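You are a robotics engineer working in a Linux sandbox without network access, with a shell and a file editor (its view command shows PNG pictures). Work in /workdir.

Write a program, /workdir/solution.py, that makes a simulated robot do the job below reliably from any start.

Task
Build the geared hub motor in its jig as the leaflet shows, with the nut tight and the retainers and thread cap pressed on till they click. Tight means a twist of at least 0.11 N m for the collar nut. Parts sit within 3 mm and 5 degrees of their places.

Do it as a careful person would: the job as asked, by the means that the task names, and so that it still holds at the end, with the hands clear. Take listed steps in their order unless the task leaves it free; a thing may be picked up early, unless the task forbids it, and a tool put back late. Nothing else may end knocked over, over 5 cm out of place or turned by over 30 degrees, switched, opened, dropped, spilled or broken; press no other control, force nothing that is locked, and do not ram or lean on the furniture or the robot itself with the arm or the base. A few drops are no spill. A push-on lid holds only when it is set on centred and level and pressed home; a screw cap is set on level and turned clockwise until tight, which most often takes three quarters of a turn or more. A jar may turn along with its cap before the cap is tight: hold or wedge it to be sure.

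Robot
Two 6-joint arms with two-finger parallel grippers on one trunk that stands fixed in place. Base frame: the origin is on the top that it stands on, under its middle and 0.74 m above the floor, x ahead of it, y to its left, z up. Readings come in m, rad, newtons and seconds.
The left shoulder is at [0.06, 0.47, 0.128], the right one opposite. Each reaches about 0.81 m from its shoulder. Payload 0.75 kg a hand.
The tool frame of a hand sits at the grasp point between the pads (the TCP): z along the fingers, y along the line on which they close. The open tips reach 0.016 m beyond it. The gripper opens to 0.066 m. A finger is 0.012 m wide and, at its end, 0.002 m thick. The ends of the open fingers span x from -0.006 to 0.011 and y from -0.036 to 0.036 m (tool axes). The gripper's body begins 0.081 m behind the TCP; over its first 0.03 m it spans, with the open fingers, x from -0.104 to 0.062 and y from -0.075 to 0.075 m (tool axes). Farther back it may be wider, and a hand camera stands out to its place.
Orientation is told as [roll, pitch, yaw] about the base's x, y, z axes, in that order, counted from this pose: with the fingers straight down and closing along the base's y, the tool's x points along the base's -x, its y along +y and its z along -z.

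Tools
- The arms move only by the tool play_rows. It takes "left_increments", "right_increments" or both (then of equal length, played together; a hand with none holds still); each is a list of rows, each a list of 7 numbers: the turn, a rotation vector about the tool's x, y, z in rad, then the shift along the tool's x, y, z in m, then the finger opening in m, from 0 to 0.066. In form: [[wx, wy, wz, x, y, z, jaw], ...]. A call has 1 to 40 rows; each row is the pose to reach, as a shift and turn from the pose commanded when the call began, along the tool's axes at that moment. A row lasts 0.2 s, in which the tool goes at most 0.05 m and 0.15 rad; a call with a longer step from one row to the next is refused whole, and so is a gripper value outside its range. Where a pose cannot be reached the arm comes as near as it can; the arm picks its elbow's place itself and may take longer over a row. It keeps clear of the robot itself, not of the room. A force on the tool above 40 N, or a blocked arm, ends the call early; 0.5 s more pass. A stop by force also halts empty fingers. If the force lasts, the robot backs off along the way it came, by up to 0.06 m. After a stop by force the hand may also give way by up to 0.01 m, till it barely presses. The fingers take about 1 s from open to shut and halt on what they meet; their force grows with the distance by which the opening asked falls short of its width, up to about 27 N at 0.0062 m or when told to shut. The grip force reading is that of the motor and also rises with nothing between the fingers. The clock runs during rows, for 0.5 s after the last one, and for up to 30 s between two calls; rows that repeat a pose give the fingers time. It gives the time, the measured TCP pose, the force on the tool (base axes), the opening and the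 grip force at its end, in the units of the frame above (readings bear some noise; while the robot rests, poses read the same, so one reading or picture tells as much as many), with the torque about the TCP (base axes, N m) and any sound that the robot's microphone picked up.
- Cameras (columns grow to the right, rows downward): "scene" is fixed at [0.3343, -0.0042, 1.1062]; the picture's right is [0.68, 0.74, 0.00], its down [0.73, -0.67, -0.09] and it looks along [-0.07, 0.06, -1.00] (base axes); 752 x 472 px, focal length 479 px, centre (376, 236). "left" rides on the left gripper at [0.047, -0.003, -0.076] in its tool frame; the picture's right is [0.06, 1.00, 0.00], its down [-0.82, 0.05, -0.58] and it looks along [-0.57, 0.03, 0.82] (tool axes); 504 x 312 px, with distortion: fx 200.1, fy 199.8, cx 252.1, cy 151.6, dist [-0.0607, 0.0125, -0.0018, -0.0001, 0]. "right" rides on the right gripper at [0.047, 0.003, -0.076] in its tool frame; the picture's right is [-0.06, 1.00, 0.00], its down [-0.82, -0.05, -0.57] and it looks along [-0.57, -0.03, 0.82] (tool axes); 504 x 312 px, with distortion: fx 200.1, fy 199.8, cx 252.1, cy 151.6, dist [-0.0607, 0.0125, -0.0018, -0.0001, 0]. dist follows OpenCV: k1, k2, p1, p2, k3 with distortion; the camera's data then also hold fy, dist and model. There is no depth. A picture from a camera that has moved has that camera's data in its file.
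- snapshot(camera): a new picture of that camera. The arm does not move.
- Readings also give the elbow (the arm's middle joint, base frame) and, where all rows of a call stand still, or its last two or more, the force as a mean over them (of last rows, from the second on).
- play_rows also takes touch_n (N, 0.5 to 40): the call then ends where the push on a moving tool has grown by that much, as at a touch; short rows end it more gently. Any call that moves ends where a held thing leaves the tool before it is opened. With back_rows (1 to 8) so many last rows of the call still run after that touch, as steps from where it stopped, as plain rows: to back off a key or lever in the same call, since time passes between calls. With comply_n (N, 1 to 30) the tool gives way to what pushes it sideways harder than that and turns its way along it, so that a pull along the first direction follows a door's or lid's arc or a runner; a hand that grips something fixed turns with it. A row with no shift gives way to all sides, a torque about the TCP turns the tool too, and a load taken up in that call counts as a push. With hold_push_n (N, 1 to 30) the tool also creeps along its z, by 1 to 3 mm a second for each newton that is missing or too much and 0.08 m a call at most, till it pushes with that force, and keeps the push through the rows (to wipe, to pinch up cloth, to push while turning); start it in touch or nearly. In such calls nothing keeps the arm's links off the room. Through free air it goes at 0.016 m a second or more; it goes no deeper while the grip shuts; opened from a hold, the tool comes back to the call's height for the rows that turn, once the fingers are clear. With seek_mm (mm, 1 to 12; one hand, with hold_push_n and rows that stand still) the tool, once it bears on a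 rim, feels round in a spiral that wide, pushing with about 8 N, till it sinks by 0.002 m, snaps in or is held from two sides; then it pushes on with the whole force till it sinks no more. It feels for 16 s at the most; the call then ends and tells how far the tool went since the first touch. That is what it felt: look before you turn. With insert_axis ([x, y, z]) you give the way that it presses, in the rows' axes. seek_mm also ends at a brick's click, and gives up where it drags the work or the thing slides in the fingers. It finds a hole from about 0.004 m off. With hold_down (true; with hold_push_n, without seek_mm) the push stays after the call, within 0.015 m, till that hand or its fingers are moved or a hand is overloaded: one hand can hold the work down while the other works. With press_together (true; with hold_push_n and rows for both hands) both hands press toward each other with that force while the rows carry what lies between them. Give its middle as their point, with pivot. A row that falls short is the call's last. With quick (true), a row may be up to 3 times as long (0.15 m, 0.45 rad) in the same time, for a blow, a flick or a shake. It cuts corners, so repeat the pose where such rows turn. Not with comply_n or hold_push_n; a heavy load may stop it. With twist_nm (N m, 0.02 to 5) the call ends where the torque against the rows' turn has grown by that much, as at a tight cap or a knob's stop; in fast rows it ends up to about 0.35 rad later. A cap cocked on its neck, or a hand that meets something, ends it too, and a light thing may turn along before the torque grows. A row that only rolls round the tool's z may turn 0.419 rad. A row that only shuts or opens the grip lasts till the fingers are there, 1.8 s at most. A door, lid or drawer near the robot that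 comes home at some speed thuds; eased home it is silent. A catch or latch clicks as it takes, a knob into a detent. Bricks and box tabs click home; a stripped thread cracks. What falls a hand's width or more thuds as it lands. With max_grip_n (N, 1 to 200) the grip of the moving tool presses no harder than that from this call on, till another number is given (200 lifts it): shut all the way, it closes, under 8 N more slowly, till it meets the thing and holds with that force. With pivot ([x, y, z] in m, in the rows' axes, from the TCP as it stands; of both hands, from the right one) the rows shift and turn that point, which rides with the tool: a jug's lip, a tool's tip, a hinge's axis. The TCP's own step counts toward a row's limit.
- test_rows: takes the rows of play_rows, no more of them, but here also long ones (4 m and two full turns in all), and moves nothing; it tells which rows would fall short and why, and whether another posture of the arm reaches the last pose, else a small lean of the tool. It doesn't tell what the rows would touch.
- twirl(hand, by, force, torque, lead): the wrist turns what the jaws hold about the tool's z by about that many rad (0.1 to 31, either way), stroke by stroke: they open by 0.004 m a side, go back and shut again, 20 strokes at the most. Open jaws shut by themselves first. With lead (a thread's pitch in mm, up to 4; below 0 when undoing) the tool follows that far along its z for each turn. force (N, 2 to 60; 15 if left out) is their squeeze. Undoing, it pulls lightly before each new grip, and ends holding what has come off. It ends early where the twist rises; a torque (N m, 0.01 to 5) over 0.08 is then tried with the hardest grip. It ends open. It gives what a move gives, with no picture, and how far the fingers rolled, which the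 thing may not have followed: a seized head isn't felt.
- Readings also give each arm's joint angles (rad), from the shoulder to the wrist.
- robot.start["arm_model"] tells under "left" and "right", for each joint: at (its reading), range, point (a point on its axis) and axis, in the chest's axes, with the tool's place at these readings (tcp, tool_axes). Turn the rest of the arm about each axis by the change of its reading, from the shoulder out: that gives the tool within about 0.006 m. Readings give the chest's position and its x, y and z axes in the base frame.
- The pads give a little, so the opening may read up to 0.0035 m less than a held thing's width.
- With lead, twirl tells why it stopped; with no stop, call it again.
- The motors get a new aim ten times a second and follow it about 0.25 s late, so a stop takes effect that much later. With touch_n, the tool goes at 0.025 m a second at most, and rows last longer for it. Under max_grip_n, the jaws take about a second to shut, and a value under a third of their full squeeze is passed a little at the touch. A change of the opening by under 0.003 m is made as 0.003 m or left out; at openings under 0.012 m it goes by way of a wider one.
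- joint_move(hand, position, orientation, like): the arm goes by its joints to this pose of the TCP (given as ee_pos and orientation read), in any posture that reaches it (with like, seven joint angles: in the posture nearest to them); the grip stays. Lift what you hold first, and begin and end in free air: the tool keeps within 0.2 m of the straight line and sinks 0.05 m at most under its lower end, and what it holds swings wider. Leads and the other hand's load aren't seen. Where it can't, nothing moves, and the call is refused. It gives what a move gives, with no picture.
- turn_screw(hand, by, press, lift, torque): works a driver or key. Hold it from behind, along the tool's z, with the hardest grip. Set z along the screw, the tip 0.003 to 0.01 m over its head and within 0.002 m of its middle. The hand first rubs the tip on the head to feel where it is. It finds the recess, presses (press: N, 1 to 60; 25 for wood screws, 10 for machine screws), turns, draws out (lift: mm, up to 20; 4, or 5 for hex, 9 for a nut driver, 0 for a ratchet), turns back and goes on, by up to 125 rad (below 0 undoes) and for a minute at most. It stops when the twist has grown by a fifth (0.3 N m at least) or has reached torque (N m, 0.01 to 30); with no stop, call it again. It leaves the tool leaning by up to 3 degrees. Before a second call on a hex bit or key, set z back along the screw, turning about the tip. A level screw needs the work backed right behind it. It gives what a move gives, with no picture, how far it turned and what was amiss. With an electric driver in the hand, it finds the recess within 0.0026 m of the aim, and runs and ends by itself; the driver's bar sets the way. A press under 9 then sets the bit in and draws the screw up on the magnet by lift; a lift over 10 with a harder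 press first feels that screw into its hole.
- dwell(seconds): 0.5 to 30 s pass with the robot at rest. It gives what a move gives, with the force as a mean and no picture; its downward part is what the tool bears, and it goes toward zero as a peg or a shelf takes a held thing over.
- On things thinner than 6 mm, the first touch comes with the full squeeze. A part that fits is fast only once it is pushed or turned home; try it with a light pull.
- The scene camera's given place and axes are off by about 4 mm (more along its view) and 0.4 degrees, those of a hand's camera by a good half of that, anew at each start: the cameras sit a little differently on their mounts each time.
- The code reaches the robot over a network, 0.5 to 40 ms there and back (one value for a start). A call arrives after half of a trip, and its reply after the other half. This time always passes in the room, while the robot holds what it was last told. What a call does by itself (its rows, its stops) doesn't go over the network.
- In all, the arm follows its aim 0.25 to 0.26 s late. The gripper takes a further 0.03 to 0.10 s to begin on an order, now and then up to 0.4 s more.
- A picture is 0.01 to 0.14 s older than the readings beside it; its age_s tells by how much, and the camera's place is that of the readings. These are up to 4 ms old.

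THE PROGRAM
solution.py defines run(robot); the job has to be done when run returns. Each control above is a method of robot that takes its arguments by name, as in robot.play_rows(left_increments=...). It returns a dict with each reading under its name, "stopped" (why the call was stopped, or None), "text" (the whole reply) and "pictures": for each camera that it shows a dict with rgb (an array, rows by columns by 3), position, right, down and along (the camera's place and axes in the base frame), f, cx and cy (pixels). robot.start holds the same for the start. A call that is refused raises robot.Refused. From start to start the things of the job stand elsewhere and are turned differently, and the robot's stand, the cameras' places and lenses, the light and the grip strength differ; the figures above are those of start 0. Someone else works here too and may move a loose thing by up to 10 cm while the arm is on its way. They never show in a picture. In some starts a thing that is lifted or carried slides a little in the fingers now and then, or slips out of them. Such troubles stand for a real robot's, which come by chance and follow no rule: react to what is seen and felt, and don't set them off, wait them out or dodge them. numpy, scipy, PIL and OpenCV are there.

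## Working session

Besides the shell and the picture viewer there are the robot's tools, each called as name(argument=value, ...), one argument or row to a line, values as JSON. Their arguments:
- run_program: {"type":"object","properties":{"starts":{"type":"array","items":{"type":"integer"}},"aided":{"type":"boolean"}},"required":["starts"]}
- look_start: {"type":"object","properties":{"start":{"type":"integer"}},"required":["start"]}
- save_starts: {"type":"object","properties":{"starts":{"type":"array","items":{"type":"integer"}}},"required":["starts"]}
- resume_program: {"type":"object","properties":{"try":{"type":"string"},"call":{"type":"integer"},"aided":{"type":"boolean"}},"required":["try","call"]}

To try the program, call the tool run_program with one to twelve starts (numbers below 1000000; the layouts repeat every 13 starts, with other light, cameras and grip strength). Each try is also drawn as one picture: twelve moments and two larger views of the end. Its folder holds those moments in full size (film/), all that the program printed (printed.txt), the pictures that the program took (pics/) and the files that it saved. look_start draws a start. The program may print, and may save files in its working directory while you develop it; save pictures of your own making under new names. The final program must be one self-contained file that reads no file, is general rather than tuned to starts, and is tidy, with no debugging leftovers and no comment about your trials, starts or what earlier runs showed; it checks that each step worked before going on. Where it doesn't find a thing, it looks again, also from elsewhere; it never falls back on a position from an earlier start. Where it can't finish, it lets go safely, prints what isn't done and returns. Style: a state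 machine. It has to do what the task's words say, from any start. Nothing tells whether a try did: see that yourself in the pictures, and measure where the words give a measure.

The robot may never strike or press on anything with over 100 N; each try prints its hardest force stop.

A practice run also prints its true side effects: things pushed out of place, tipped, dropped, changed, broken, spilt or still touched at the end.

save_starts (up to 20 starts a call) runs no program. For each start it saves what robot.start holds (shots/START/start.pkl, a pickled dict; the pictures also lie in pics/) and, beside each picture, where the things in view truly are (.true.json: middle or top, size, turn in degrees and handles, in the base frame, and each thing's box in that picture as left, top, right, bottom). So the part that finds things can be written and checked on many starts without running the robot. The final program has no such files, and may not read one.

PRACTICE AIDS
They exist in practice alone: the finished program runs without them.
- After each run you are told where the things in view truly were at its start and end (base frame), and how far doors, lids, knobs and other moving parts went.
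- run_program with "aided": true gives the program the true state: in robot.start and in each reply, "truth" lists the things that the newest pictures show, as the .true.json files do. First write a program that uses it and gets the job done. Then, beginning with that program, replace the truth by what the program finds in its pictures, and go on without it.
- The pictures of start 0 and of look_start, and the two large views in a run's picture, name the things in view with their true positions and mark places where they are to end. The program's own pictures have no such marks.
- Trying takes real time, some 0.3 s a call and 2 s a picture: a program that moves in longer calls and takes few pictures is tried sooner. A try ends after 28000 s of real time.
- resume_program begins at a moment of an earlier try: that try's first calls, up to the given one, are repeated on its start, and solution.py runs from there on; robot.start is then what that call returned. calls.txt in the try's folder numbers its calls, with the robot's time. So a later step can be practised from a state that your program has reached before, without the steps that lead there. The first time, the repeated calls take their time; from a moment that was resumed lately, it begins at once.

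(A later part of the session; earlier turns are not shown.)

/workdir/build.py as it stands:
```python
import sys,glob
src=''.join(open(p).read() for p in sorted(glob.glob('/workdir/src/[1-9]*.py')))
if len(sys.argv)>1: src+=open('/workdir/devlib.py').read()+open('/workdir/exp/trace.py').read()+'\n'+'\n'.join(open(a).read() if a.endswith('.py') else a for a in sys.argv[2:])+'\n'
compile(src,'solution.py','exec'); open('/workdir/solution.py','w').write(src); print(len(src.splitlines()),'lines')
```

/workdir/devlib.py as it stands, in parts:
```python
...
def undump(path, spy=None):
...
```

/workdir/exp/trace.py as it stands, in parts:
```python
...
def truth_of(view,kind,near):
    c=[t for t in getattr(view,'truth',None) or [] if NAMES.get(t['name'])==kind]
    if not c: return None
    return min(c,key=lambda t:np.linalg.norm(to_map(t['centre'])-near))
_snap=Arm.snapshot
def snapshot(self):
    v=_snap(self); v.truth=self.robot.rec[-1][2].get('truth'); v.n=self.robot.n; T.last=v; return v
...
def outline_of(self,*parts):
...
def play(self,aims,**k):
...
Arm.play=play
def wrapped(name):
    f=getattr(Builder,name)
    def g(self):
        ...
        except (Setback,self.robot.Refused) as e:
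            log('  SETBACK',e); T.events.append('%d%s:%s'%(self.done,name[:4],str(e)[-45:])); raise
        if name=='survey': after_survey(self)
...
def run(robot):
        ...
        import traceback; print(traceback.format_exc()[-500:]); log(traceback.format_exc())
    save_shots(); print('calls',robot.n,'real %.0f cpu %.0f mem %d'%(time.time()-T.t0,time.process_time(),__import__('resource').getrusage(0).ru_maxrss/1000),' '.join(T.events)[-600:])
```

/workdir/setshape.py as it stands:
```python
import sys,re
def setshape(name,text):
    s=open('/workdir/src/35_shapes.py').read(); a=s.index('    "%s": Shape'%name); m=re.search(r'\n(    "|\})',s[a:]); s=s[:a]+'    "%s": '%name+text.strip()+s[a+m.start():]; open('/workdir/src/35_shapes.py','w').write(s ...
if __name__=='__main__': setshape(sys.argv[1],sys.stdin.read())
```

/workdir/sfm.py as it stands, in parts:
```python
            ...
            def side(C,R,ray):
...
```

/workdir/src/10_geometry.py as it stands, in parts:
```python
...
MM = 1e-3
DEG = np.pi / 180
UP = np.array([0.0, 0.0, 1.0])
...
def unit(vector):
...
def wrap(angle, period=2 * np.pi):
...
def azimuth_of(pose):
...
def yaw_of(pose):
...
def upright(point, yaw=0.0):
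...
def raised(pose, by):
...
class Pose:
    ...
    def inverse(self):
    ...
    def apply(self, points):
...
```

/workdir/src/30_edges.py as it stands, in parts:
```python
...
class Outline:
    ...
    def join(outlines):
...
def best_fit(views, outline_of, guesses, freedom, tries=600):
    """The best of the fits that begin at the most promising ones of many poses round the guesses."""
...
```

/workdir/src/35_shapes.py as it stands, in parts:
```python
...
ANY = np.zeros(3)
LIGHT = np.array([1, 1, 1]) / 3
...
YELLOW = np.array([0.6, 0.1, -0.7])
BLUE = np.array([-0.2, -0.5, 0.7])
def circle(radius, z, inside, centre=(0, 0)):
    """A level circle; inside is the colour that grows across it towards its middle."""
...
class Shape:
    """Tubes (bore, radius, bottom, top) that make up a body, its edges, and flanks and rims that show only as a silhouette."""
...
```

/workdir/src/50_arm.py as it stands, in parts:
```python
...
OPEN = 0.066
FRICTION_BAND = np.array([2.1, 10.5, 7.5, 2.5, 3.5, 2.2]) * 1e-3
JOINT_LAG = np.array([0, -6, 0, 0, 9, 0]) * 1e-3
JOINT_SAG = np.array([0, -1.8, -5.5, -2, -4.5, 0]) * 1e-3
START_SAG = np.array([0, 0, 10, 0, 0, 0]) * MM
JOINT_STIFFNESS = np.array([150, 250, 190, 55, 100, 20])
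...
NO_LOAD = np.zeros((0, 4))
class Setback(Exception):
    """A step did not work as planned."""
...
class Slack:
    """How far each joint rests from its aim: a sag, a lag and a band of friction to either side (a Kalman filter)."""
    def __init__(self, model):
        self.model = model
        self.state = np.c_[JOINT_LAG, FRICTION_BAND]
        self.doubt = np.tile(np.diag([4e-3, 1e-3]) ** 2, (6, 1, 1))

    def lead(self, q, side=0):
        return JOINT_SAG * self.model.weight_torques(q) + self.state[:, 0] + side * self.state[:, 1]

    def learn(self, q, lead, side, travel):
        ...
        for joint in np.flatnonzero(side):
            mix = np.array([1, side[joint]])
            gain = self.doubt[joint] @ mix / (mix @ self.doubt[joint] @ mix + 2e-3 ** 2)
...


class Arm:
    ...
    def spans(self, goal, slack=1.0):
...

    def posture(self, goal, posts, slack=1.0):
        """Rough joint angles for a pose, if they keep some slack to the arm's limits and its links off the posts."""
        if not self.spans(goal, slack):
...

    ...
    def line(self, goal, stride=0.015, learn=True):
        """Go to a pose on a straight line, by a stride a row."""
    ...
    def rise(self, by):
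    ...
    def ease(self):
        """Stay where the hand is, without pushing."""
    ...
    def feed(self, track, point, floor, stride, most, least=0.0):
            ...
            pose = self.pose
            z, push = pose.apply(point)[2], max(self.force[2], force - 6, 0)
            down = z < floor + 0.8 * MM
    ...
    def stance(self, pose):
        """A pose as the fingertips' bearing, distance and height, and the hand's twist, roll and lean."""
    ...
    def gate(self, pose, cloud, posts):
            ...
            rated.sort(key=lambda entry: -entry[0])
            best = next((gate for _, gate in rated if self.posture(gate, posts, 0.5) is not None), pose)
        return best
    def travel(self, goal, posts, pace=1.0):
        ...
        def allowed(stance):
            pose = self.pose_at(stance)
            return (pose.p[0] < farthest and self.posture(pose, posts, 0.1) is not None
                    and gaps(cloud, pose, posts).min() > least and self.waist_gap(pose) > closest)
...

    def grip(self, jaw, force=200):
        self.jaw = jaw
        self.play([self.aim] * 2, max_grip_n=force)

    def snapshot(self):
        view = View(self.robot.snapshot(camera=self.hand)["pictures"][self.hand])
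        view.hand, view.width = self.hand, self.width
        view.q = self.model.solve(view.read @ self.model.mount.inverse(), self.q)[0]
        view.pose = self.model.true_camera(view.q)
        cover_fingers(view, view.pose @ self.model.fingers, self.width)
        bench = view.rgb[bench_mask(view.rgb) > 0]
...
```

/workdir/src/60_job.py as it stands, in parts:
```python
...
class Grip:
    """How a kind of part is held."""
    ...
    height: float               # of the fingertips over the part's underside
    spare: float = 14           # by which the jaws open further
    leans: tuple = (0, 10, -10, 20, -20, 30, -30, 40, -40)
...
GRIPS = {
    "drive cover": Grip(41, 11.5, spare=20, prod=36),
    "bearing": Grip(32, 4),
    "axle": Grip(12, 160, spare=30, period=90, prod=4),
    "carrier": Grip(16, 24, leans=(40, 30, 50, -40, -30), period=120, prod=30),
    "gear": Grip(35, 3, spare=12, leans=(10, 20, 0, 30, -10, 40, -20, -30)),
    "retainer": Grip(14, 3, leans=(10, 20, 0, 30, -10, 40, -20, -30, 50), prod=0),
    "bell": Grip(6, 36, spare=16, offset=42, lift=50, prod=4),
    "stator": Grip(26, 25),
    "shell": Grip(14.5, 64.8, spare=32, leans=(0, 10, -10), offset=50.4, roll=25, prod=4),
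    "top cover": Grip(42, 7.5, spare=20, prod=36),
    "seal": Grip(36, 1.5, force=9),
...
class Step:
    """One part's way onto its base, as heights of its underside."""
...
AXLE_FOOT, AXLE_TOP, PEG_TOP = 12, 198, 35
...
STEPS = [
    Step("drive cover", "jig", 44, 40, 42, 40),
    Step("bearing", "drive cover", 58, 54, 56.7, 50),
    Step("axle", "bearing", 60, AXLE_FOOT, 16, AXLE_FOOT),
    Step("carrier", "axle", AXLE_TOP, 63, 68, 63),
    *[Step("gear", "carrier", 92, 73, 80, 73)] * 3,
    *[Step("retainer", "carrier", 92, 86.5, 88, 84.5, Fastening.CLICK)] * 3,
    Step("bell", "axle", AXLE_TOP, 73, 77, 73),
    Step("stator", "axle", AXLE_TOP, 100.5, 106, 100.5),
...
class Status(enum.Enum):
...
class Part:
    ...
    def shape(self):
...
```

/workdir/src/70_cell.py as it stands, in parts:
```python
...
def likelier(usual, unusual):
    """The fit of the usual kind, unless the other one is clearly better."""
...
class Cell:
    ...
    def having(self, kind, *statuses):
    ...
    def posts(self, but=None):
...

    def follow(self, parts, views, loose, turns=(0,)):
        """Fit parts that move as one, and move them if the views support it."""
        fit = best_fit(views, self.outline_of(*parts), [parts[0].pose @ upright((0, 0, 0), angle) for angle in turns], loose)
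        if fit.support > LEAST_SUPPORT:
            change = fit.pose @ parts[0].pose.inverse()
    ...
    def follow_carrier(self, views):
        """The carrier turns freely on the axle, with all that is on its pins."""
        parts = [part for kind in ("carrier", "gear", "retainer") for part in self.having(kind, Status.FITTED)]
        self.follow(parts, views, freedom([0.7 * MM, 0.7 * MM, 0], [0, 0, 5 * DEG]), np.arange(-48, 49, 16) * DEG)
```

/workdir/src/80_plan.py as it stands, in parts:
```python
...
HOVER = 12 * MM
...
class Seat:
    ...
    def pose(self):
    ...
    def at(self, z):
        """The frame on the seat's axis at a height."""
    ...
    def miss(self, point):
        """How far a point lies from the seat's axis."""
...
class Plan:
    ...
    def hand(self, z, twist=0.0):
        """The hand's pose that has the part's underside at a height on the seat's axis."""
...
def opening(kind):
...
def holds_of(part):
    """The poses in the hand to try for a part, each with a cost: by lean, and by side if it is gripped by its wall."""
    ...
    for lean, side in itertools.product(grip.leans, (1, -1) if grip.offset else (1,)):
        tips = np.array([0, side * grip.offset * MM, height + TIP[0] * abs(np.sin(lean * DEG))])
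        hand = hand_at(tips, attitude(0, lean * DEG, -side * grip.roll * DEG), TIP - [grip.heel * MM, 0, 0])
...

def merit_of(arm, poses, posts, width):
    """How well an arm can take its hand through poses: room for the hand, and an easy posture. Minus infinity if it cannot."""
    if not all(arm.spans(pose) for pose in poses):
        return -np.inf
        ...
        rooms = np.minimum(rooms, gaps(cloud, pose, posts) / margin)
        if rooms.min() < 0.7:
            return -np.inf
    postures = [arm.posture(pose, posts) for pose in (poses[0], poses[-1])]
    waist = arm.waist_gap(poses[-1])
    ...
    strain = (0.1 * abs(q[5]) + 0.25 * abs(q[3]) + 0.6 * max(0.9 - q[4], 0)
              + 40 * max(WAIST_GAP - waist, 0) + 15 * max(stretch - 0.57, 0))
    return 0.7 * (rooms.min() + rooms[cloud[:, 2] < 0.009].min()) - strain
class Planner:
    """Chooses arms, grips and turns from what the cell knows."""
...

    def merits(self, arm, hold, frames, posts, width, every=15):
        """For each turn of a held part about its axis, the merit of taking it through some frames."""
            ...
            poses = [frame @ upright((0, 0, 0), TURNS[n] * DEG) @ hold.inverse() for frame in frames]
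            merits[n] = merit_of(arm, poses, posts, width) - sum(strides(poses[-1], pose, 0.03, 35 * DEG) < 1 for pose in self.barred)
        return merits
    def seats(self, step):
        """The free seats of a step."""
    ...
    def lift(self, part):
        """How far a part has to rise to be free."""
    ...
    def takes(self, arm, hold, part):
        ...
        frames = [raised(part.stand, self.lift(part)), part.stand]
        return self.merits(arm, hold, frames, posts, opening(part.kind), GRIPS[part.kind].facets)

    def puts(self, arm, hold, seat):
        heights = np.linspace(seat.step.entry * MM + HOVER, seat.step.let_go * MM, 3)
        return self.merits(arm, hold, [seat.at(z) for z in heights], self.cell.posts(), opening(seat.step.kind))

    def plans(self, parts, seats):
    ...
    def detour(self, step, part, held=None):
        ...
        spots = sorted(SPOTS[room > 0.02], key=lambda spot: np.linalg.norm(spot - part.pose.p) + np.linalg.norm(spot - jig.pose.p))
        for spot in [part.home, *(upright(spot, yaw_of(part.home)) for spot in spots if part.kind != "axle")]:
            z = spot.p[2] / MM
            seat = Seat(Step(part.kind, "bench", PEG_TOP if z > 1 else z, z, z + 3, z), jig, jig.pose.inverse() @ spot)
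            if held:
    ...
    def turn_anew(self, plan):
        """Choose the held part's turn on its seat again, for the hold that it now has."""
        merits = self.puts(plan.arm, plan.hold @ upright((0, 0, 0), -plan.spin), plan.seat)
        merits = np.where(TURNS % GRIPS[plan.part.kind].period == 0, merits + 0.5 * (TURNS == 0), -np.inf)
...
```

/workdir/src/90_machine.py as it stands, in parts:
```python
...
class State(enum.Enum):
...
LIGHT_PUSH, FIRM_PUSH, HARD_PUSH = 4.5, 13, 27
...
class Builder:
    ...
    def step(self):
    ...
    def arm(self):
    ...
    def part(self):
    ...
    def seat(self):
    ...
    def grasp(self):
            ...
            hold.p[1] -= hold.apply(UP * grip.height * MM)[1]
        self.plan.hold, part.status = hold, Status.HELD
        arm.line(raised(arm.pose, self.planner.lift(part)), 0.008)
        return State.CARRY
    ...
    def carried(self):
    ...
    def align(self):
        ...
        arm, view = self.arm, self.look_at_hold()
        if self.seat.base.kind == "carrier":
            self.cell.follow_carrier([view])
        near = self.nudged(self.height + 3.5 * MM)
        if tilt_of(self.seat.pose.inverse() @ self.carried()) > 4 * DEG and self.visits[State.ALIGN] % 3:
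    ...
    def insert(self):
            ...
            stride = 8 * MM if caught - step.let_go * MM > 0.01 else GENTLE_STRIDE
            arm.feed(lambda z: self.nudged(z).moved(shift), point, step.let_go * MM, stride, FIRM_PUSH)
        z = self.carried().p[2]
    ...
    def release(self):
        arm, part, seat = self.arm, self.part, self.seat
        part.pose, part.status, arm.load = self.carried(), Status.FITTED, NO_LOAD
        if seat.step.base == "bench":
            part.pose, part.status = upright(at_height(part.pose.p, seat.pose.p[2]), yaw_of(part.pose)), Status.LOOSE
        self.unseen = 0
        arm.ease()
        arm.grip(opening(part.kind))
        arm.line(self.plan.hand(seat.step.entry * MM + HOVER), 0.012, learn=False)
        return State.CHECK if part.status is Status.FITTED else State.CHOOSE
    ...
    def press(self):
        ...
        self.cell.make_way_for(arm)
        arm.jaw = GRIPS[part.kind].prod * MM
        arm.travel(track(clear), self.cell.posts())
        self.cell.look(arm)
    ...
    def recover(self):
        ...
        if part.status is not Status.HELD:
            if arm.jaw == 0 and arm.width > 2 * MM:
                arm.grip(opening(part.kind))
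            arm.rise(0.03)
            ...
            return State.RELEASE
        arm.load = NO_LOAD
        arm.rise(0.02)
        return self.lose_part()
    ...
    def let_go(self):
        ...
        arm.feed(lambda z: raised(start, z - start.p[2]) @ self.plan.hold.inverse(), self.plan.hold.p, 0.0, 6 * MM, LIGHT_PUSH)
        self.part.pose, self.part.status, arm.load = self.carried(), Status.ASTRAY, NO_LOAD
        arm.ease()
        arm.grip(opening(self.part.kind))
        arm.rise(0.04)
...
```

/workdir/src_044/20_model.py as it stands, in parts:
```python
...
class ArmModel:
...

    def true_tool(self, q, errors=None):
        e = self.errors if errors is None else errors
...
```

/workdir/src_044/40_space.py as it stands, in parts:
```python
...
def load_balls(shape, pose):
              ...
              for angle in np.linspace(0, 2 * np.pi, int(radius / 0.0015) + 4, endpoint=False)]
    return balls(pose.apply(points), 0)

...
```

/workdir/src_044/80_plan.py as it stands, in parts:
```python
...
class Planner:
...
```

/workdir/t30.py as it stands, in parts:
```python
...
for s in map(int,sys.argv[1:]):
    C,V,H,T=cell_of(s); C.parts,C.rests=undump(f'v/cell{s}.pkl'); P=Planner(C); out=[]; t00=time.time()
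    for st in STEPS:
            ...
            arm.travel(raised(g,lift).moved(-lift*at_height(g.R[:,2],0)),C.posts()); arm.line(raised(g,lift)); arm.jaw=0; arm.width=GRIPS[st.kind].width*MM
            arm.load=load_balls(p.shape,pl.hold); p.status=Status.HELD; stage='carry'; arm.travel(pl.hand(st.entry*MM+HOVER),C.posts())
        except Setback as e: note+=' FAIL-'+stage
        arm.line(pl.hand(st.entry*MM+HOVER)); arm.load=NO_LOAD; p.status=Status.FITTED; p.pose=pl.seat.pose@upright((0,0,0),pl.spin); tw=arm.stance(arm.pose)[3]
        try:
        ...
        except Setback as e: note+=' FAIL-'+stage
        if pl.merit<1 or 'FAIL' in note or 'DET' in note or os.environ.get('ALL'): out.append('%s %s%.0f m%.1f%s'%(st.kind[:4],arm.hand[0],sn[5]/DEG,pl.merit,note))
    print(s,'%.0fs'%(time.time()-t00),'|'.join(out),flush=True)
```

```bash
cd /workdir && cat > t39.py <<'E'
from dev import *
for run in sorted(glob.glob('runs/%s_start*'%sys.argv[1])):
    M=undump(run+'/moves.pkl')
    for st in (7,8,9):
        try: B=undump(run+'/ck%02d.pkl'%(st+1))[0]
        except Exception: continue
        ret=B.cell.having('retainer',Status.FITTED); B0=undump(run+'/ck%02d.pkl'%st)[0]; old=[p.pose.p for p in B0.cell.having('retainer',Status.FITTED)]
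        r=max(ret,key=lambda p:min([np.linalg.norm(p.pose.p-o) for o in old]+[1])); ax=B.cell.having('axle')[0]; groups=[]; last=None
        for m in M:
            if m['step']==st and m['state']=='PRESS' and m['by']=='bear/feed':
                if last is None or m['n']-last>2: groups.append([])
                groups[-1].append(m); last=m['n']
        for g in groups:
            m=max(g,key=lambda m:m['F'][2]); arm=B.cell.arms[m['hand']]; P=arm.model.true_hand(m['q']); s=arm.stance(P); out=unit((r.pose.p-ax.pose.p)*[1,1,0]); tan=np.cross(UP,out)
            gp=gaps(hand_balls(0.),P,np.array(ax.posts())); tip=P.apply(TIP+[TIP[0]*np.sign(round(s[5]/DEG/10)),0,0])-r.pose.p
            print(run[-2:],st,m['hand'][0],'lean %.0f az-out %.0f'%(s[5]/DEG,wrap(azimuth_of(P)-np.arctan2(out[1],out[0]))/DEG),'gap %.1f'%(gp.min()*1e3),'tip out %.1f tan %.1f z %.1f'%(tip@out*1e3,tip@tan*1e3,(tip[2]+r.pose.p[2])*1e3),'F out %.0f tan %.0f z %.0f'%(m['F']@out,m['F']@tan,m['F'][2]),'FAIL' if g is not groups[-1] else '')
E
python t39.py 047; python lg.py 047_start16 7 0 200 | grep -A16 -m1 "^PRESS" | cut -c1-100
```

```text
13 7 l lean 30 az-out -130 gap 11.6 tip out 0.1 tan -0.6 z 93.7 F out 2 tan -0 z 24 
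13 8 l lean 20 az-out 177 gap 13.0 tip out 0.8 tan 0.0 z 93.8 F out 3 tan -0 z 16 
13 9 r lean 20 az-out 178 gap 11.3 tip out 0.4 tan -0.0 z 93.9 F out 1 tan -0 z 23 
14 7 l lean 20 az-out -177 gap 9.3 tip out -0.2 tan 1.6 z 93.1 F out 2 tan -2 z 27 FAIL
14 7 l lean 30 az-out -132 gap 11.6 tip out 0.5 tan -0.3 z 93.0 F out 2 tan -2 z 22 
14 8 l lean 20 az-out 174 gap 11.4 tip out 0.2 tan -1.7 z 93.9 F out 3 tan -1 z 16 
14 9 r lean 20 az-out 179 gap 10.0 tip out 1.2 tan -0.5 z 93.3 F out 1 tan -1 z 19 
15 7 l lean 20 az-out -180 gap 11.0 tip out 1.0 tan 2.4 z 93.3 F out 2 tan -2 z 27 FAIL
15 7 l lean 30 az-out -119 gap 9.7 tip out 0.7 tan 0.1 z 93.2 F out 1 tan 1 z 17 
15 8 l lean 20 az-out 173 gap 13.4 tip out 1.0 tan -1.5 z 93.9 F out 1 tan -0 z 20 
15 9 r lean 20 az-out 173 gap 13.2 tip out 1.6 tan -0.5 z 94.5 F out 1 tan -0 z 16 
16 7 l lean 20 az-out -179 gap 13.2 tip out 2.0 tan 4.6 z 93.3 F out 2 tan 2 z 33 FAIL
16 7 l lean 30 az-out -119 gap 10.5 tip out 2.2 tan -0.2 z 93.5 F out 1 tan -0 z 18 
16 8 l lean 20 az-out 175 gap 12.0 tip out -0.0 tan -0.4 z 93.8 F out 2 tan 1 z 19 
16 9 r lean 20 az-out 174 gap 12.8 tip out 1.0 tan -0.8 z 93.9 F out 3 tan -1 z 15 
17 7 l lean 20 az-out -173 gap 10.8 tip out 0.8 tan 4.2 z 92.6 F out 1 tan 1 z 28 FAIL
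17 7 l lean 30 az-out -113 gap 6.2 tip out 0.8 tan -1.4 z 92.8 F out 2 tan -3 z 14 
17 8 r lean 20 az-out -175 gap 11.1 tip out 1.3 tan -0.2 z 93.8 F out 4 tan 0 z 12 
17 9 l lean 20 az-out -176 gap 13.3 tip out 1.5 tan 2.0 z 93.5 F out 4 tan -0 z 20 
18 7 l lean 20 az-out 180 gap 11.7 tip out 0.8 tan 1.6 z 93.6 F out 0 tan 3 z 14 
18 8 l lean 20 az-out 178 gap 13.8 tip out 2.0 tan 0.7 z 93.7 F out 2 tan -1 z 21 
18 9 r lean 20 az-out 179 gap 13.1 tip out 0.3 tan 0.1 z 95.3 F out 4 tan 0 z 12 
19 7 l lean 20 az-out -176 gap 11.5 tip out 0.3 tan 3.6 z 93.4 F out 2 tan -2 z 29 FAIL
19 7 l lean 30 az-out -117 gap 8.8 tip out -0.2 tan 0.4 z 93.3 F out -1 tan -0 z 16 
19 8 l lean 20 az-out 163 gap 12.3 tip out 0.8 tan -0.3 z 93.8 F out 0 tan 1 z 19 
19 9 r lean 20 az-out 178 gap 12.8 tip out 0.6 tan -0.2 z 94.1 F out 4 tan -1 z 17 
20 7 l lean 20 az-out 179 gap 12.3 tip out 0.8 tan 1.0 z 94.4 F out 1 tan -3 z 11 
20 8 l lean 20 az-out 172 gap 12.8 tip out 0.8 tan -1.2 z 94.2 F out 3 tan 0 z 11 
20 9 r lean 20 az-out 172 gap 10.9 tip out -0.1 tan -0.3 z 93.6 F out 1 tan -1 z 14 
22 7 r lean 20 az-out 176 gap 12.5 tip out 1.2 tan -2.0 z 93.0 F out 3 tan 2 z 15 
22 8 r lean 20 az-out 179 gap 12.1 tip out -0.7 tan -0.3 z 93.8 F out 2 tan -0 z 15 
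22 9 l lean 20 az-out 173 gap 13.8 tip out 2.5 tan -0.2 z 94.1 F out 3 tan -0 z 21 
PRESS 7 retainer call 328
329 tip [-4.4 -0.7 112.4] F [-2.1 3.5 -0.9] T 0.04 w 0.0
331 tip [-3.9 -1. 99.8] F [-0.3 -0.6 2.4] T -0.05 w 0.0
332 tip [-3. -0.5 96.6] F [1.4 -1.5 9.5] T -0.02 w 0.0
333 tip [-3. -0.6 96.1] F [2.5 0.2 11.7] T -0.04 w 0.0
334 tip [-2.9 -0.8 96. ] F [0.6 -0.1 11. ] T -0.04 w 0.0
335 tip [-2.8 -0.5 95.6] F [1.1 1.7 10.9] T 0.06 w 0.0
336 tip [-2.4 -0. 95.2] F [1.7 -0.4 13.7] T 0.03 w 0.0
337 tip [-2.5 0.1 95.1] F [2.6 -1.3 17.9] T 0.02 w 0.0
338 tip [-2.4 0.3 95. ] F [0.5 1.6 20.7] T 0.05 w 0.0
339 tip [-2.4 0.4 95. ] F [0.1 1.8 23. ] T 0.04 w 0.0
340 tip [-2.1 0.4 94.8] F [0.6 2.2 26.9] T 0.07 w 0.0
341 tip [-2. 0.4 94.8] F [1.5 2.5 33.4] T 0.08 w 0.0
342 tip [-2.3 0.1 94.8] F [1.6 -2.2 8.2] T 0.00 w 0.0
343 tip [-5.3 -1. 112.2] F [-0.2 -1.3 -3.1] T 0.02 w 0.0
CHECK 7 retainer call 343
fit axle s0.73 n277 at [176.6 36.6 12. ] d [-0.1 -0.2 0. ] [0. 0.6 -0. ] tilt 0.6 ERR [0.4 0. -0. ] 
```

```bash
cd /workdir && for s in 16 17 19; do python lg.py 047_start$s 7 0 200 | grep -E "^(fit (carrier|retainer)|CHECK|PRESS|RELEASE)" | sed -n '/RELEASE/,$p' | sed 's/ERR.*//' | cut -c1-100 | head -13; done; python lg.py 047_start16 8 0 200 | grep -E "^(fit (carrier|retainer)|CHECK|PRESS|RELEASE)" | sed -n '/RELEASE/,$p' | sed 's/ERR.*//' | cut -c1-100
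```

```text
RELEASE 7 retainer call 321
CHECK 7 retainer call 324
fit carrier s0.67 n1186 at [176.5 37.1 63. ] d [-0.4 0.3 0. ] [-0. 0. 1.7] tilt 0.4 
fit retainer s0.84 n153 at [204.9 47.4 85.9] d [0.6 -0.9 -0.9] [0.1 0.1 -0. ] tilt 0.6 
fit retainer s0.84 n153 at [204.9 47.4 85.9] d [0. 0. -0.] [0.1 0. -0. ] tilt 0.7 
PRESS 7 retainer call 328
CHECK 7 retainer call 343
fit carrier s0.72 n1157 at [176.8 36.5 63. ] d [-0.2 -0.4 0. ] [-0. -0. -5.1] tilt 0.7 
fit retainer s0.80 n153 at [206.3 44.6 84.6] d [0.6 -0.6 0.1] [0.6 -0. -0. ] tilt 1.2 
fit retainer s0.81 n153 at [206.3 44.7 84.6] d [0. 0.1 0. ] [1.1 -0.3 -0. ] tilt 2.2 
PRESS 7 retainer call 347
CHECK 7 retainer call 360
fit carrier s0.72 n1142 at [176.5 36.8 63. ] d [-0.1 0.2 0. ] [0. 0. -1.1] tilt 0.6 
RELEASE 7 retainer call 352
CHECK 7 retainer call 355
fit carrier s0.62 n1110 at [210.6 -9.9 63. ] d [-0.5 0.1 0. ] [-0. -0. -1.4] tilt 0.3 
fit retainer s0.83 n153 at [239.7 -3.5 86.1] d [-0.3 0.2 -0.3] [0.1 0.2 0. ] tilt 0.5 
fit retainer s0.81 n152 at [239.7 -3.4 86.1] d [-0.1 0. 0. ] [0.3 0.4 -0. ] tilt 1.0 
PRESS 7 retainer call 359
CHECK 7 retainer call 375
fit carrier s0.61 n1122 at [211.3 -10.9 63. ] d [-0.1 -0.3 0. ] [-0. 0. -2.9] tilt 1.3 
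fit retainer s0.85 n152 at [241.5 -5.7 84.2] d [0.2 0.7 -0.3] [0.4 -0.2 0. ] tilt 1.4 
fit retainer s0.85 n154 at [241.6 -5.6 84.3] d [0.1 0.1 0. ] [1. -0.8 -0. ] tilt 2.2 
PRESS 7 retainer call 379
CHECK 7 retainer call 391
fit carrier s0.68 n1110 at [211.4 -10.8 63. ] d [-0.1 0. 0. ] [0. 0. -0.8] tilt 1.4 
RELEASE 7 retainer call 341
CHECK 7 retainer call 344
fit carrier s0.63 n1187 at [169.8 -9.7 63. ] d [-0. -0. 0.] [0. -0. 1.6] tilt 0.4 
fit retainer s0.68 n151 at [198.4 -0.5 85.8] d [-0.1 0. -1.1] [-0.1 0.2 0. ] tilt 0.6 
fit retainer s0.69 n152 at [198.4 -0.6 85.8] d [-0.1 -0.1 -0. ] [-0.4 0.7 0. ] tilt 1.3 
PRESS 7 retainer call 348
CHECK 7 retainer call 361
fit carrier s0.64 n1157 at [170.6 -9.9 63. ] d [0.1 -0.1 0. ] [0. 0. -3.5] tilt 1.2 
fit retainer s0.63 n153 at [200. -2.5 84.3] d [-0. 0.1 -0.2] [0. 0.1 0. ] tilt 1.3 
fit retainer s0.68 n145 at [200.4 -3.3 84.2] d [0.3 -0.7 -0.3] [-10.1 -3.4 -0. ] tilt 10.1 
PRESS 7 retainer call 365
CHECK 7 retainer call 378
fit carrier s0.64 n1157 at [170.6 -9.8 63. ] d [-0. 0.1 0. ] [0. -0. -0.3] tilt 1.2 
RELEASE 8 retainer call 386
CHECK 8 retainer call 389
fit carrier s0.57 n1141 at [176.6 36.6 63. ] d [0.4 -0.2 0. ] [-0. 0. 3.4] tilt 0.5 
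fit retainer s0.80 n150 at [154.8 56.2 85.9] d [0.9 0.2 -0.2] [-0.1 0.2 0. ] tilt 0.6 
fit retainer s0.80 n149 at [154.8 56.1 85.9] d [-0.1 -0. -0. ] [-0.1 0.7 -0. ] tilt 1.0 
PRESS 8 retainer call 393
CHECK 8 retainer call 405
fit carrier s0.67 n1151 at [176. 36.7 63. ] d [-0.2 0.2 0. ] [-0. 0. 1.5] tilt 0.6 
fit retainer s0.77 n150 at [153.5 55.7 84.6] d [0.9 0.3 0.1] [-0. 0.2 0. ] tilt 0.5 
fit retainer s0.77 n150 at [153.5 55.7 84.6] d [-0. -0.1 -0. ] [-0.3 0.2 -0. ] tilt 0.3 
```

```bash
cd /workdir && cp -r src src_047 && python setshape.py "top cover" <<'E'
Shape([(13.7, 57, 0, 5), (16, 20.5, 6, 15.5)],
                       [circle(57.1, 5, BLUE), circle(17.5, 15.7, -LIGHT), circle(14, 0.5, ANY)]),
E
python setshape.py seal <<'E'
Shape([(6, 18, 0.5, 8)], [circle(17.9, 0.9, -LIGHT), circle(6, 1.5, LIGHT)], [(18, 1, 8, -LIGHT)], [circle(17.9, 8.5, -LIGHT)]),
E
python setshape.py stator <<'E'
Shape([(6.1, 37, 5, 20), (6.1, 13, 0, 36.5)],
                    [circle(12.8, 36.4, LIGHT), circle(6.2, 37.6, -LIGHT), circle(37.2, 4.9, -LIGHT)], rims=[circle(37.1, 20.5, -LIGHT)]),
E
python setshape.py bell <<'E'
Shape([(8.8, 14, 0, 22), (8.8, 45, 22, 25), (36, 42, 26, 49), (42, 45, 26, 50)],
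                  [circle(41.2, 50.1, -YELLOW), circle(38.8, 49.3, -LIGHT), circle(8, 25.2, -YELLOW)], rims=[circle(44.4, 50.7, YELLOW)]),
E
cat > ed.py <<'E'
def ed(name,*pairs):
    import glob
    p=glob.glob('/workdir/src/%s*.py'%name)[0]; s=open(p).read()
    for a,b in zip(pairs[::2],pairs[1::2]):
        assert s.count(a)==1,(s.count(a),a); s=s.replace(a,b)
    open(p,'w').write(s)
E
python - <<'E'
from ed import ed
ed('20','''    def true_tool(self''','''    def load_torques(self, q, weight):
        """The torque that a weight in the hand puts on each joint."""
        return -weight * self.jacobian(q)[2]

    def true_tool(self''')
ed('40','''    return balls(pose.apply(points), 0)''','''    return balls(pose.apply(points), 2 * MM)''')
ed('50','''FRICTION_BAND = np.array([2.1, 10.5, 7.5, 2.5, 3.5, 2.2]) * 1e-3
JOINT_LAG = np.array([0, -6, 0, 0, 9, 0]) * 1e-3
JOINT_SAG = np.array([0, -1.8, -5.5, -2, -4.5, 0]) * 1e-3
''','''FRICTION_BAND = np.array([2.3, 10.8, 7.4, 2.5, 3.8, 2.2]) * 1e-3
JOINT_LAG = np.array([0, -1.5, 9.5, 0, 11, 0]) * 1e-3
JOINT_SAG = np.array([0, -2.5, -8.3, -4.6, -5, 0]) * 1e-3
LOAD_SAG = np.array([0, -3, -1.6, -3.8, -7.4, 0]) * 1e-3
USUAL_TORQUE, MOST_TORQUE = 5.0, 10.2
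''','''    def lead(self, q, side=0):
        return JOINT_SAG * self.model.weight_torques(q) + self.state[:, 0] + side * self.state[:, 1]
''','''    def bands(self, q):
        """The shoulder's friction grows with its torque."""
        return np.r_[1, abs(self.model.weight_torques(q)[1]) / USUAL_TORQUE, 1, 1, 1, 1]

    def lead(self, q, side=0):
        sag = JOINT_SAG * self.model.weight_torques(q) + LOAD_SAG * self.model.load_torques(q, self.weight)
        return sag + self.state[:, 0] + side * self.bands(q) * self.state[:, 1]
''','''        self.model = model
        self.state = np.c_''','''        self.model, self.weight = model, 0.0
        self.state = np.c_''','''mix = np.array([1, side[joint]])''','''mix = np.array([1, side[joint] * self.bands(q)[joint]])''',
'''    def posture(self, goal, posts, slack=1.0):
        """Rough joint angles for a pose, if they keep some slack to the arm's limits and its links off the posts."""''',
'''    def burden(self, q, weight):
        """The torque that the shoulder has to lift."""
        return (self.model.weight_torques(q) + self.model.load_torques(q, weight))[1]

    def posture(self, goal, posts, slack=1.0, weight=0.0):
        """Rough joint angles for a pose, if they keep some slack to the arm's limits and its links off the posts."""''',
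'''            return None
        links =''','''            return None
        if weight and self.burden(q, weight) > MOST_TORQUE - slack * 0.4:
            return None
        links =''',
'''max(self.force[2], force - 6, 0)''','''max(self.force[2] + self.slack.weight, force - 6, 0)''',
'''self.posture(gate, posts, 0.5) is not None''','''self.posture(gate, posts, 0.5, self.slack.weight) is not None''',
'''self.posture(pose, posts, 0.1) is not None''','''self.posture(pose, posts, 0.1, self.slack.weight) is not None''',
'''    def grip(self, jaw, force=200):
        self.jaw = jaw
        self.play([self.aim] * 2, max_grip_n=force)
''','''    def grip(self, jaw, force=200):
        self.jaw = jaw
        self.play([self.aim] * 2, max_grip_n=force)

    def unload(self, jaw):
        """Open the fingers; the aim loses what it allowed for the weight."""
        relief = LOAD_SAG * self.model.load_torques(self.q, self.slack.weight)
        self.jaw, self.load, self.slack.weight = jaw, NO_LOAD, 0.0
        self.play([self.aim, self.aim - relief], max_grip_n=200)
''')
ed('60','''    spare: float = 14 ''','''    weight: float = 0           # in N
    spare: float = 14 ''',
'Grip(41, 11.5, spare','Grip(41, 11.5, 1.9, spare','Grip(12, 160, spare','Grip(12, 160, 1.6, spare','Grip(16, 24, leans','Grip(16, 24, 4.6, leans',
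'-20, -30, 50), prod=0)','-20, -30, 50), prod=4)',
'Grip(6, 36, spare=16, offset=42','Grip(6, 35, 4.2, spare=16, leans=(-20, -30, -10, 0, 10, 20, 30, -40, 40), offset=42',
'Grip(26, 25)','Grip(26, 25, 5.8)','Grip(14.5, 64.8, spare','Grip(14.5, 64.8, 6.4, spare','Grip(42, 7.5, spare','Grip(42, 7.5, 3, spare',
'Step("bell", "axle", AXLE_TOP, 73, 77, 73)','Step("bell", "axle", AXLE_TOP, 73, 83, 73)')
ed('70','''    def follow(self, parts, views, loose, turns=(0,)):
        """Fit parts that move as one, and move them if the views support it."""
        fit = best_fit(views, self.outline_of(*parts), [parts[0].pose @ upright((0, 0, 0), angle) for angle in turns], loose)
''','''    def follow(self, parts, views, loose, turns=()):
        """Fit parts that move as one and may have taken one of some turns, and move them if the views support it."""
        outline = self.outline_of(*parts)
        fit = best_fit(views, outline, [parts[0].pose], loose)
        if len(turns):
            fit = likelier(fit, best_fit(views, outline, [parts[0].pose @ upright((0, 0, 0), angle) for angle in turns], loose))
''','''[0, 0, 5 * DEG]), np.arange(-48, 49, 16) * DEG)''','''[0, 0, 4 * DEG]), np.arange(-54, 55, 12) * DEG)''')
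ed('80','''        tips = np.array([0, side * grip.offset * MM,''','''        ahead = (part.shape.height - height) / 2 * np.tan(lean * DEG) if grip.offset else 0
        tips = np.array([ahead, side * grip.offset * MM,''',
'''def merit_of(arm, poses, posts, width):''','''def merit_of(arm, poses, posts, width, weight=0.0, slack=1.0):''',
'arm.spans(pose) for pose','arm.spans(pose, slack) for pose','rooms.min() < 0.7:','rooms.min() < 0.7 * slack:',
'arm.posture(pose, posts) for pose in','arm.posture(pose, posts, slack, weight) for pose in',
'''15 * max(stretch - 0.57, 0))''','''15 * max(stretch - 0.57, 0) + 0.8 * max(arm.burden(q, weight) - 8.5, 0))''',
'''    def merits(self, arm, hold, frames, posts, width, every=15):''','''    def merits(self, arm, hold, frames, posts, width, every=15, **limits):''',
'''            merits[n] = merit_of(arm, poses, posts, width) - sum(''','''            merits[n] = merit_of(arm, poses, posts, width, **limits)
            merits[n] -= sum(''',
'''        return self.merits(arm, hold, frames, posts, opening(part.kind), GRIPS[part.kind].facets)

    def puts(self, arm, hold, seat):
        heights = np.linspace(seat.step.entry * MM + HOVER, seat.step.let_go * MM, 3)
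        return self.merits(arm, hold, [seat.at(z) for z in heights], self.cell.posts(), opening(seat.step.kind))
''','''        return self.merits(arm, hold, frames, posts, opening(part.kind), GRIPS[part.kind].facets, weight=GRIPS[part.kind].weight)

    def puts(self, arm, hold, seat, slack=1.0):
        kind, frames = seat.step.kind, [seat.at(z) for z in np.linspace(seat.step.entry * MM + HOVER, seat.step.let_go * MM, 3)]
        return self.merits(arm, hold, frames, self.cell.posts(), opening(kind), weight=GRIPS[kind].weight, slack=slack)
''','''        for spot in [part.home, *(upright(spot, yaw_of(part.home)) for spot in spots if part.kind != "axle")]:
            z = spot.p[2] / MM
''','''        spots = [part.home, *(upright(spot, yaw_of(part.home)) for spot in spots if part.kind != "axle")]
        for spot, drop in itertools.product(spots, (0, 4, 8) if held else (0,)):
            z = spot.p[2] / MM
''','''"bench", PEG_TOP if z > 1 else z, z, z + 3, z)''','''"bench", PEG_TOP if z > 1 else z + drop, z + drop, z + drop + 3, z)''',
'''-plan.spin), plan.seat)''','''-plan.spin), plan.seat, 0.4)''')
ed('90','''        self.plan.hold, part.status = hold, Status.HELD
''','''        self.plan.hold, part.status, arm.slack.weight = hold, Status.HELD, grip.weight
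''','''        if self.seat.base.kind == "carrier":
            self.cell.follow_carrier([view])
        near =''','''        if self.seat.base.kind == "carrier" and self.nudges:
            self.cell.follow_carrier([view])
        if self.seat.miss(self.carried().p) > 6 * MM and self.height < self.seat.step.entry * MM - 1 * MM:
            arm.rise(self.seat.step.entry * MM + HOVER - self.carried().p[2])
            self.height = self.seat.step.entry * MM
        near =''','''step.let_go * MM, stride, FIRM_PUSH)''','''step.let_go * MM, stride, min(FIRM_PUSH, GRIPS[step.kind].force / 2))''',
'''        part.pose, part.status, arm.load = self.carried(), Status.FITTED, NO_LOAD
''','''        part.pose, part.status = self.carried(), Status.FITTED
''','''        arm.ease()
        arm.grip(opening(part.kind))
        arm.line(self.plan''','''        arm.ease()
        arm.unload(opening(part.kind))
        arm.line(self.plan''',
'''        arm.jaw = GRIPS[part.kind].prod * MM
        arm.travel''','''        arm.grip(GRIPS[part.kind].prod * MM)
        arm.travel''',
'''        arm.load = NO_LOAD
        arm.rise(0.02)''','''        arm.unload(opening(part.kind))
        arm.rise(0.02)''',
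'''        self.part.pose, self.part.status, arm.load = self.carried(), Status.ASTRAY, NO_LOAD
        arm.ease()
        arm.grip(opening(self.part.kind))''','''        self.part.pose, self.part.status = self.carried(), Status.ASTRAY
        arm.ease()
        arm.unload(opening(self.part.kind))''')
E
python - <<'E'
s=open('/workdir/t30.py').read()
s=s.replace("arm.load=load_balls(p.shape,pl.hold);","arm.load=load_balls(p.shape,pl.hold); w=arm.slack.weight=GRIPS[st.kind].weight; tq=[arm.burden(arm.model.rough_joints(x)[0],w) for x in (g,pl.hand(st.entry*MM+HOVER))]; note+=' T%.1f/%.1f'%tuple(tq) if max(tq)>9 and w else '';").replace("arm.load=NO_LOAD;","arm.load=NO_LOAD; arm.slack.weight=0;")
s=s.replace("or 'DET' in note","or 'DET' in note or ' T' in note or st.kind=='bell'").replace("C.parts,C.rests=undump(f'v/cell{s}.pkl');","C.parts,C.rests=undump(f'v/cell{s}.pkl'); [setattr(a,'slack',Slack(a.model)) for a in C.arms.values()];")
open('/workdir/t30.py','w').write(s)
E
export OMP_NUM_THREADS=1; (python t30.py 0 1 2 3 4 5 6 > v/a.txt 2>&1 &  python t30.py 7 8 9 10 11 12 > v/b.txt 2>&1; wait); cat v/a.txt v/b.txt
```

```text
0 23s bell r-40 m3.7
1 24s bell r-40 m3.7
2 25s bell r-40 m3.8
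3 25s bell r-40 m3.7
4 23s bell r-40 m3.8
5 24s bell r-40 m3.7
6 23s bell r-40 m3.8
7 25s bell r-40 m3.7
8 24s bell r-40 m3.7
9 23s bell r-40 m3.8
10 24s bell r-40 m3.8
11 25s bell r-40 m3.8
12 24s bell r-40 m3.7
```

```bash
cd /workdir && export OMP_NUM_THREADS=1; sed -i 's/max(tq)>9 and w/max(tq)>8.3 and w/' t30.py; cat > t40.py <<'E'
from t28 import *
for s in (0,9):
    C,V,H,T=cell_of(s); C.parts,C.rests=undump(f'v/cell{s}.pkl'); P=Planner(C)
    for st in STEPS[:10]:
        p=C.having(st.kind,Status.LOOSE)[0]; p.pose=P.seats(st)[0].pose; p.status=Status.FITTED
    st=STEPS[10]; p=C.having('bell')[0]; seat=P.seats(st)[0]; arm=C.arms['right']
    print(s,[('%.0f'%(arm.stance(h.inverse())[5]/DEG),'%.1f/%.1f'%(P.takes(arm,h,p).max(),P.puts(arm,h,seat).max())) for h,c in holds_of(p)])
E
python t40.py & python t30.py 9 0 4 8; wait
```

```text
0 [('-20', '2.6/-inf'), ('-20', '2.8/-inf'), ('-30', '2.6/1.0'), ('-30', '2.7/1.0'), ('-10', '2.7/-inf'), ('-10', '2.8/-inf'), ('-0', '2.8/-inf'), ('-0', '2.8/-inf'), ('10', '2.8/-inf'), ('10', '2.8/-inf'), ('20', '2.7/-inf'), ('20', '2.7/-inf'), ('30', '2.5/-inf'), ('30', '2.5/-inf'), ('-40', '2.6/2.5'), ('-40', '2.7/2.5'), ('40', '2.5/2.0'), ('40', '2.4/2.1')]
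9 [('-20', '2.8/-inf'), ('-20', '2.8/-inf'), ('-30', '2.8/1.0'), ('-30', '2.8/1.1'), ('-10', '2.8/-inf'), ('-10', '2.8/-inf'), ('-0', '2.8/-inf'), ('-0', '2.8/-inf'), ('10', '2.8/-inf'), ('10', '2.8/-inf'), ('20', '2.7/-inf'), ('20', '2.7/-inf'), ('30', '2.5/-inf'), ('30', '2.5/-inf'), ('-40', '2.8/2.5'), ('-40', '2.7/2.5'), ('40', '2.5/1.9'), ('40', '2.5/1.9')]
9 23s bell r-40 m3.8|stat l40 m3.3 T8.3/8.6
0 24s driv r-0 m4.5 T6.8/8.3|bell r-40 m3.7 T6.4/8.5|stat l-0 m4.2 T7.1/8.6|shel l-0 m4.3 T4.7/8.4
4 23s bell r-40 m3.8|stat l30 m3.6 T8.4/8.3
8 24s driv r-0 m4.5 T6.4/8.3|bell r-40 m3.7|stat l-0 m4.2 T7.1/8.6|shel l-0 m4.3 T4.2/8.5
```

```bash
cd /workdir && python - <<'E'
from ed import ed
ed('60','leans=(-20, -30, -10, 0, 10, 20, 30, -40, 40)','leans=(-35, -30, -40, 35, 40, 0)')
ed('90','''        self.plan.hold, part.status, arm.slack.weight = hold, Status.HELD, grip.weight
        arm.line(raised(arm.pose, self.planner.lift(part)), 0.008)
        return State.CARRY
''','''        lifted, arm.slack.weight = raised(arm.pose, self.planner.lift(part)), grip.weight
        arm.line(lifted, 0.008)
        if lifted.p[2] - arm.pose.p[2] > 14 * MM:
            self.planner.barred.append(goal)
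            arm.line(goal, 0.008, learn=False)
            raise Setback(f"the {part.kind} would not come free")
        self.plan.hold, part.status = hold, Status.HELD
        return State.CARRY
''','''            if arm.jaw == 0 and arm.width > 2 * MM:
                arm.grip(opening(part.kind))''','''            if arm.jaw == 0:
                arm.unload(opening(part.kind))''')
s=open('exp/trace.py').read()
s=s.replace("T.events.append('%d%s:%s'%(self.done,name[:4],str(e)[-45:]))","T.events.append('%d%s:%s'%(self.done,name[:4],short(e)))").replace("def wrapped(name):","""def short(e):
    e=str(e)
    for k,v in (('passed its limit','FORCE'),('left the tool','SLIP'),('blocked','BLOCK'),('fell short','SHORT'),('no free way','NOWAY')):
        if k in e: return v
    return e[-22:].replace(' ','_')
def wrapped(name):""").replace("' '.join(T.events)[-600:]","' '.join(k+('x%d'%n if n>1 else '') for k,n in ((k,len(list(g))) for k,g in itertools.groupby(T.events)))[-300:]")
open('exp/trace.py','w').write(s)
E
export OMP_NUM_THREADS=1; python t30.py 0 5; python build.py dev
```

```text
0 23s driv r-0 m4.5 T6.8/8.3|bell r-40 m3.9 T6.4/8.5|stat l-0 m4.2 T7.1/8.6|shel l-0 m4.3 T4.7/8.4
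5 24s driv r-0 m4.5 T6.8/8.3|bell r-40 m3.9|stat l-0 m4.2 T7.5/8.6|shel l0 m4.3 T3.0/8.5
2411 lines
```

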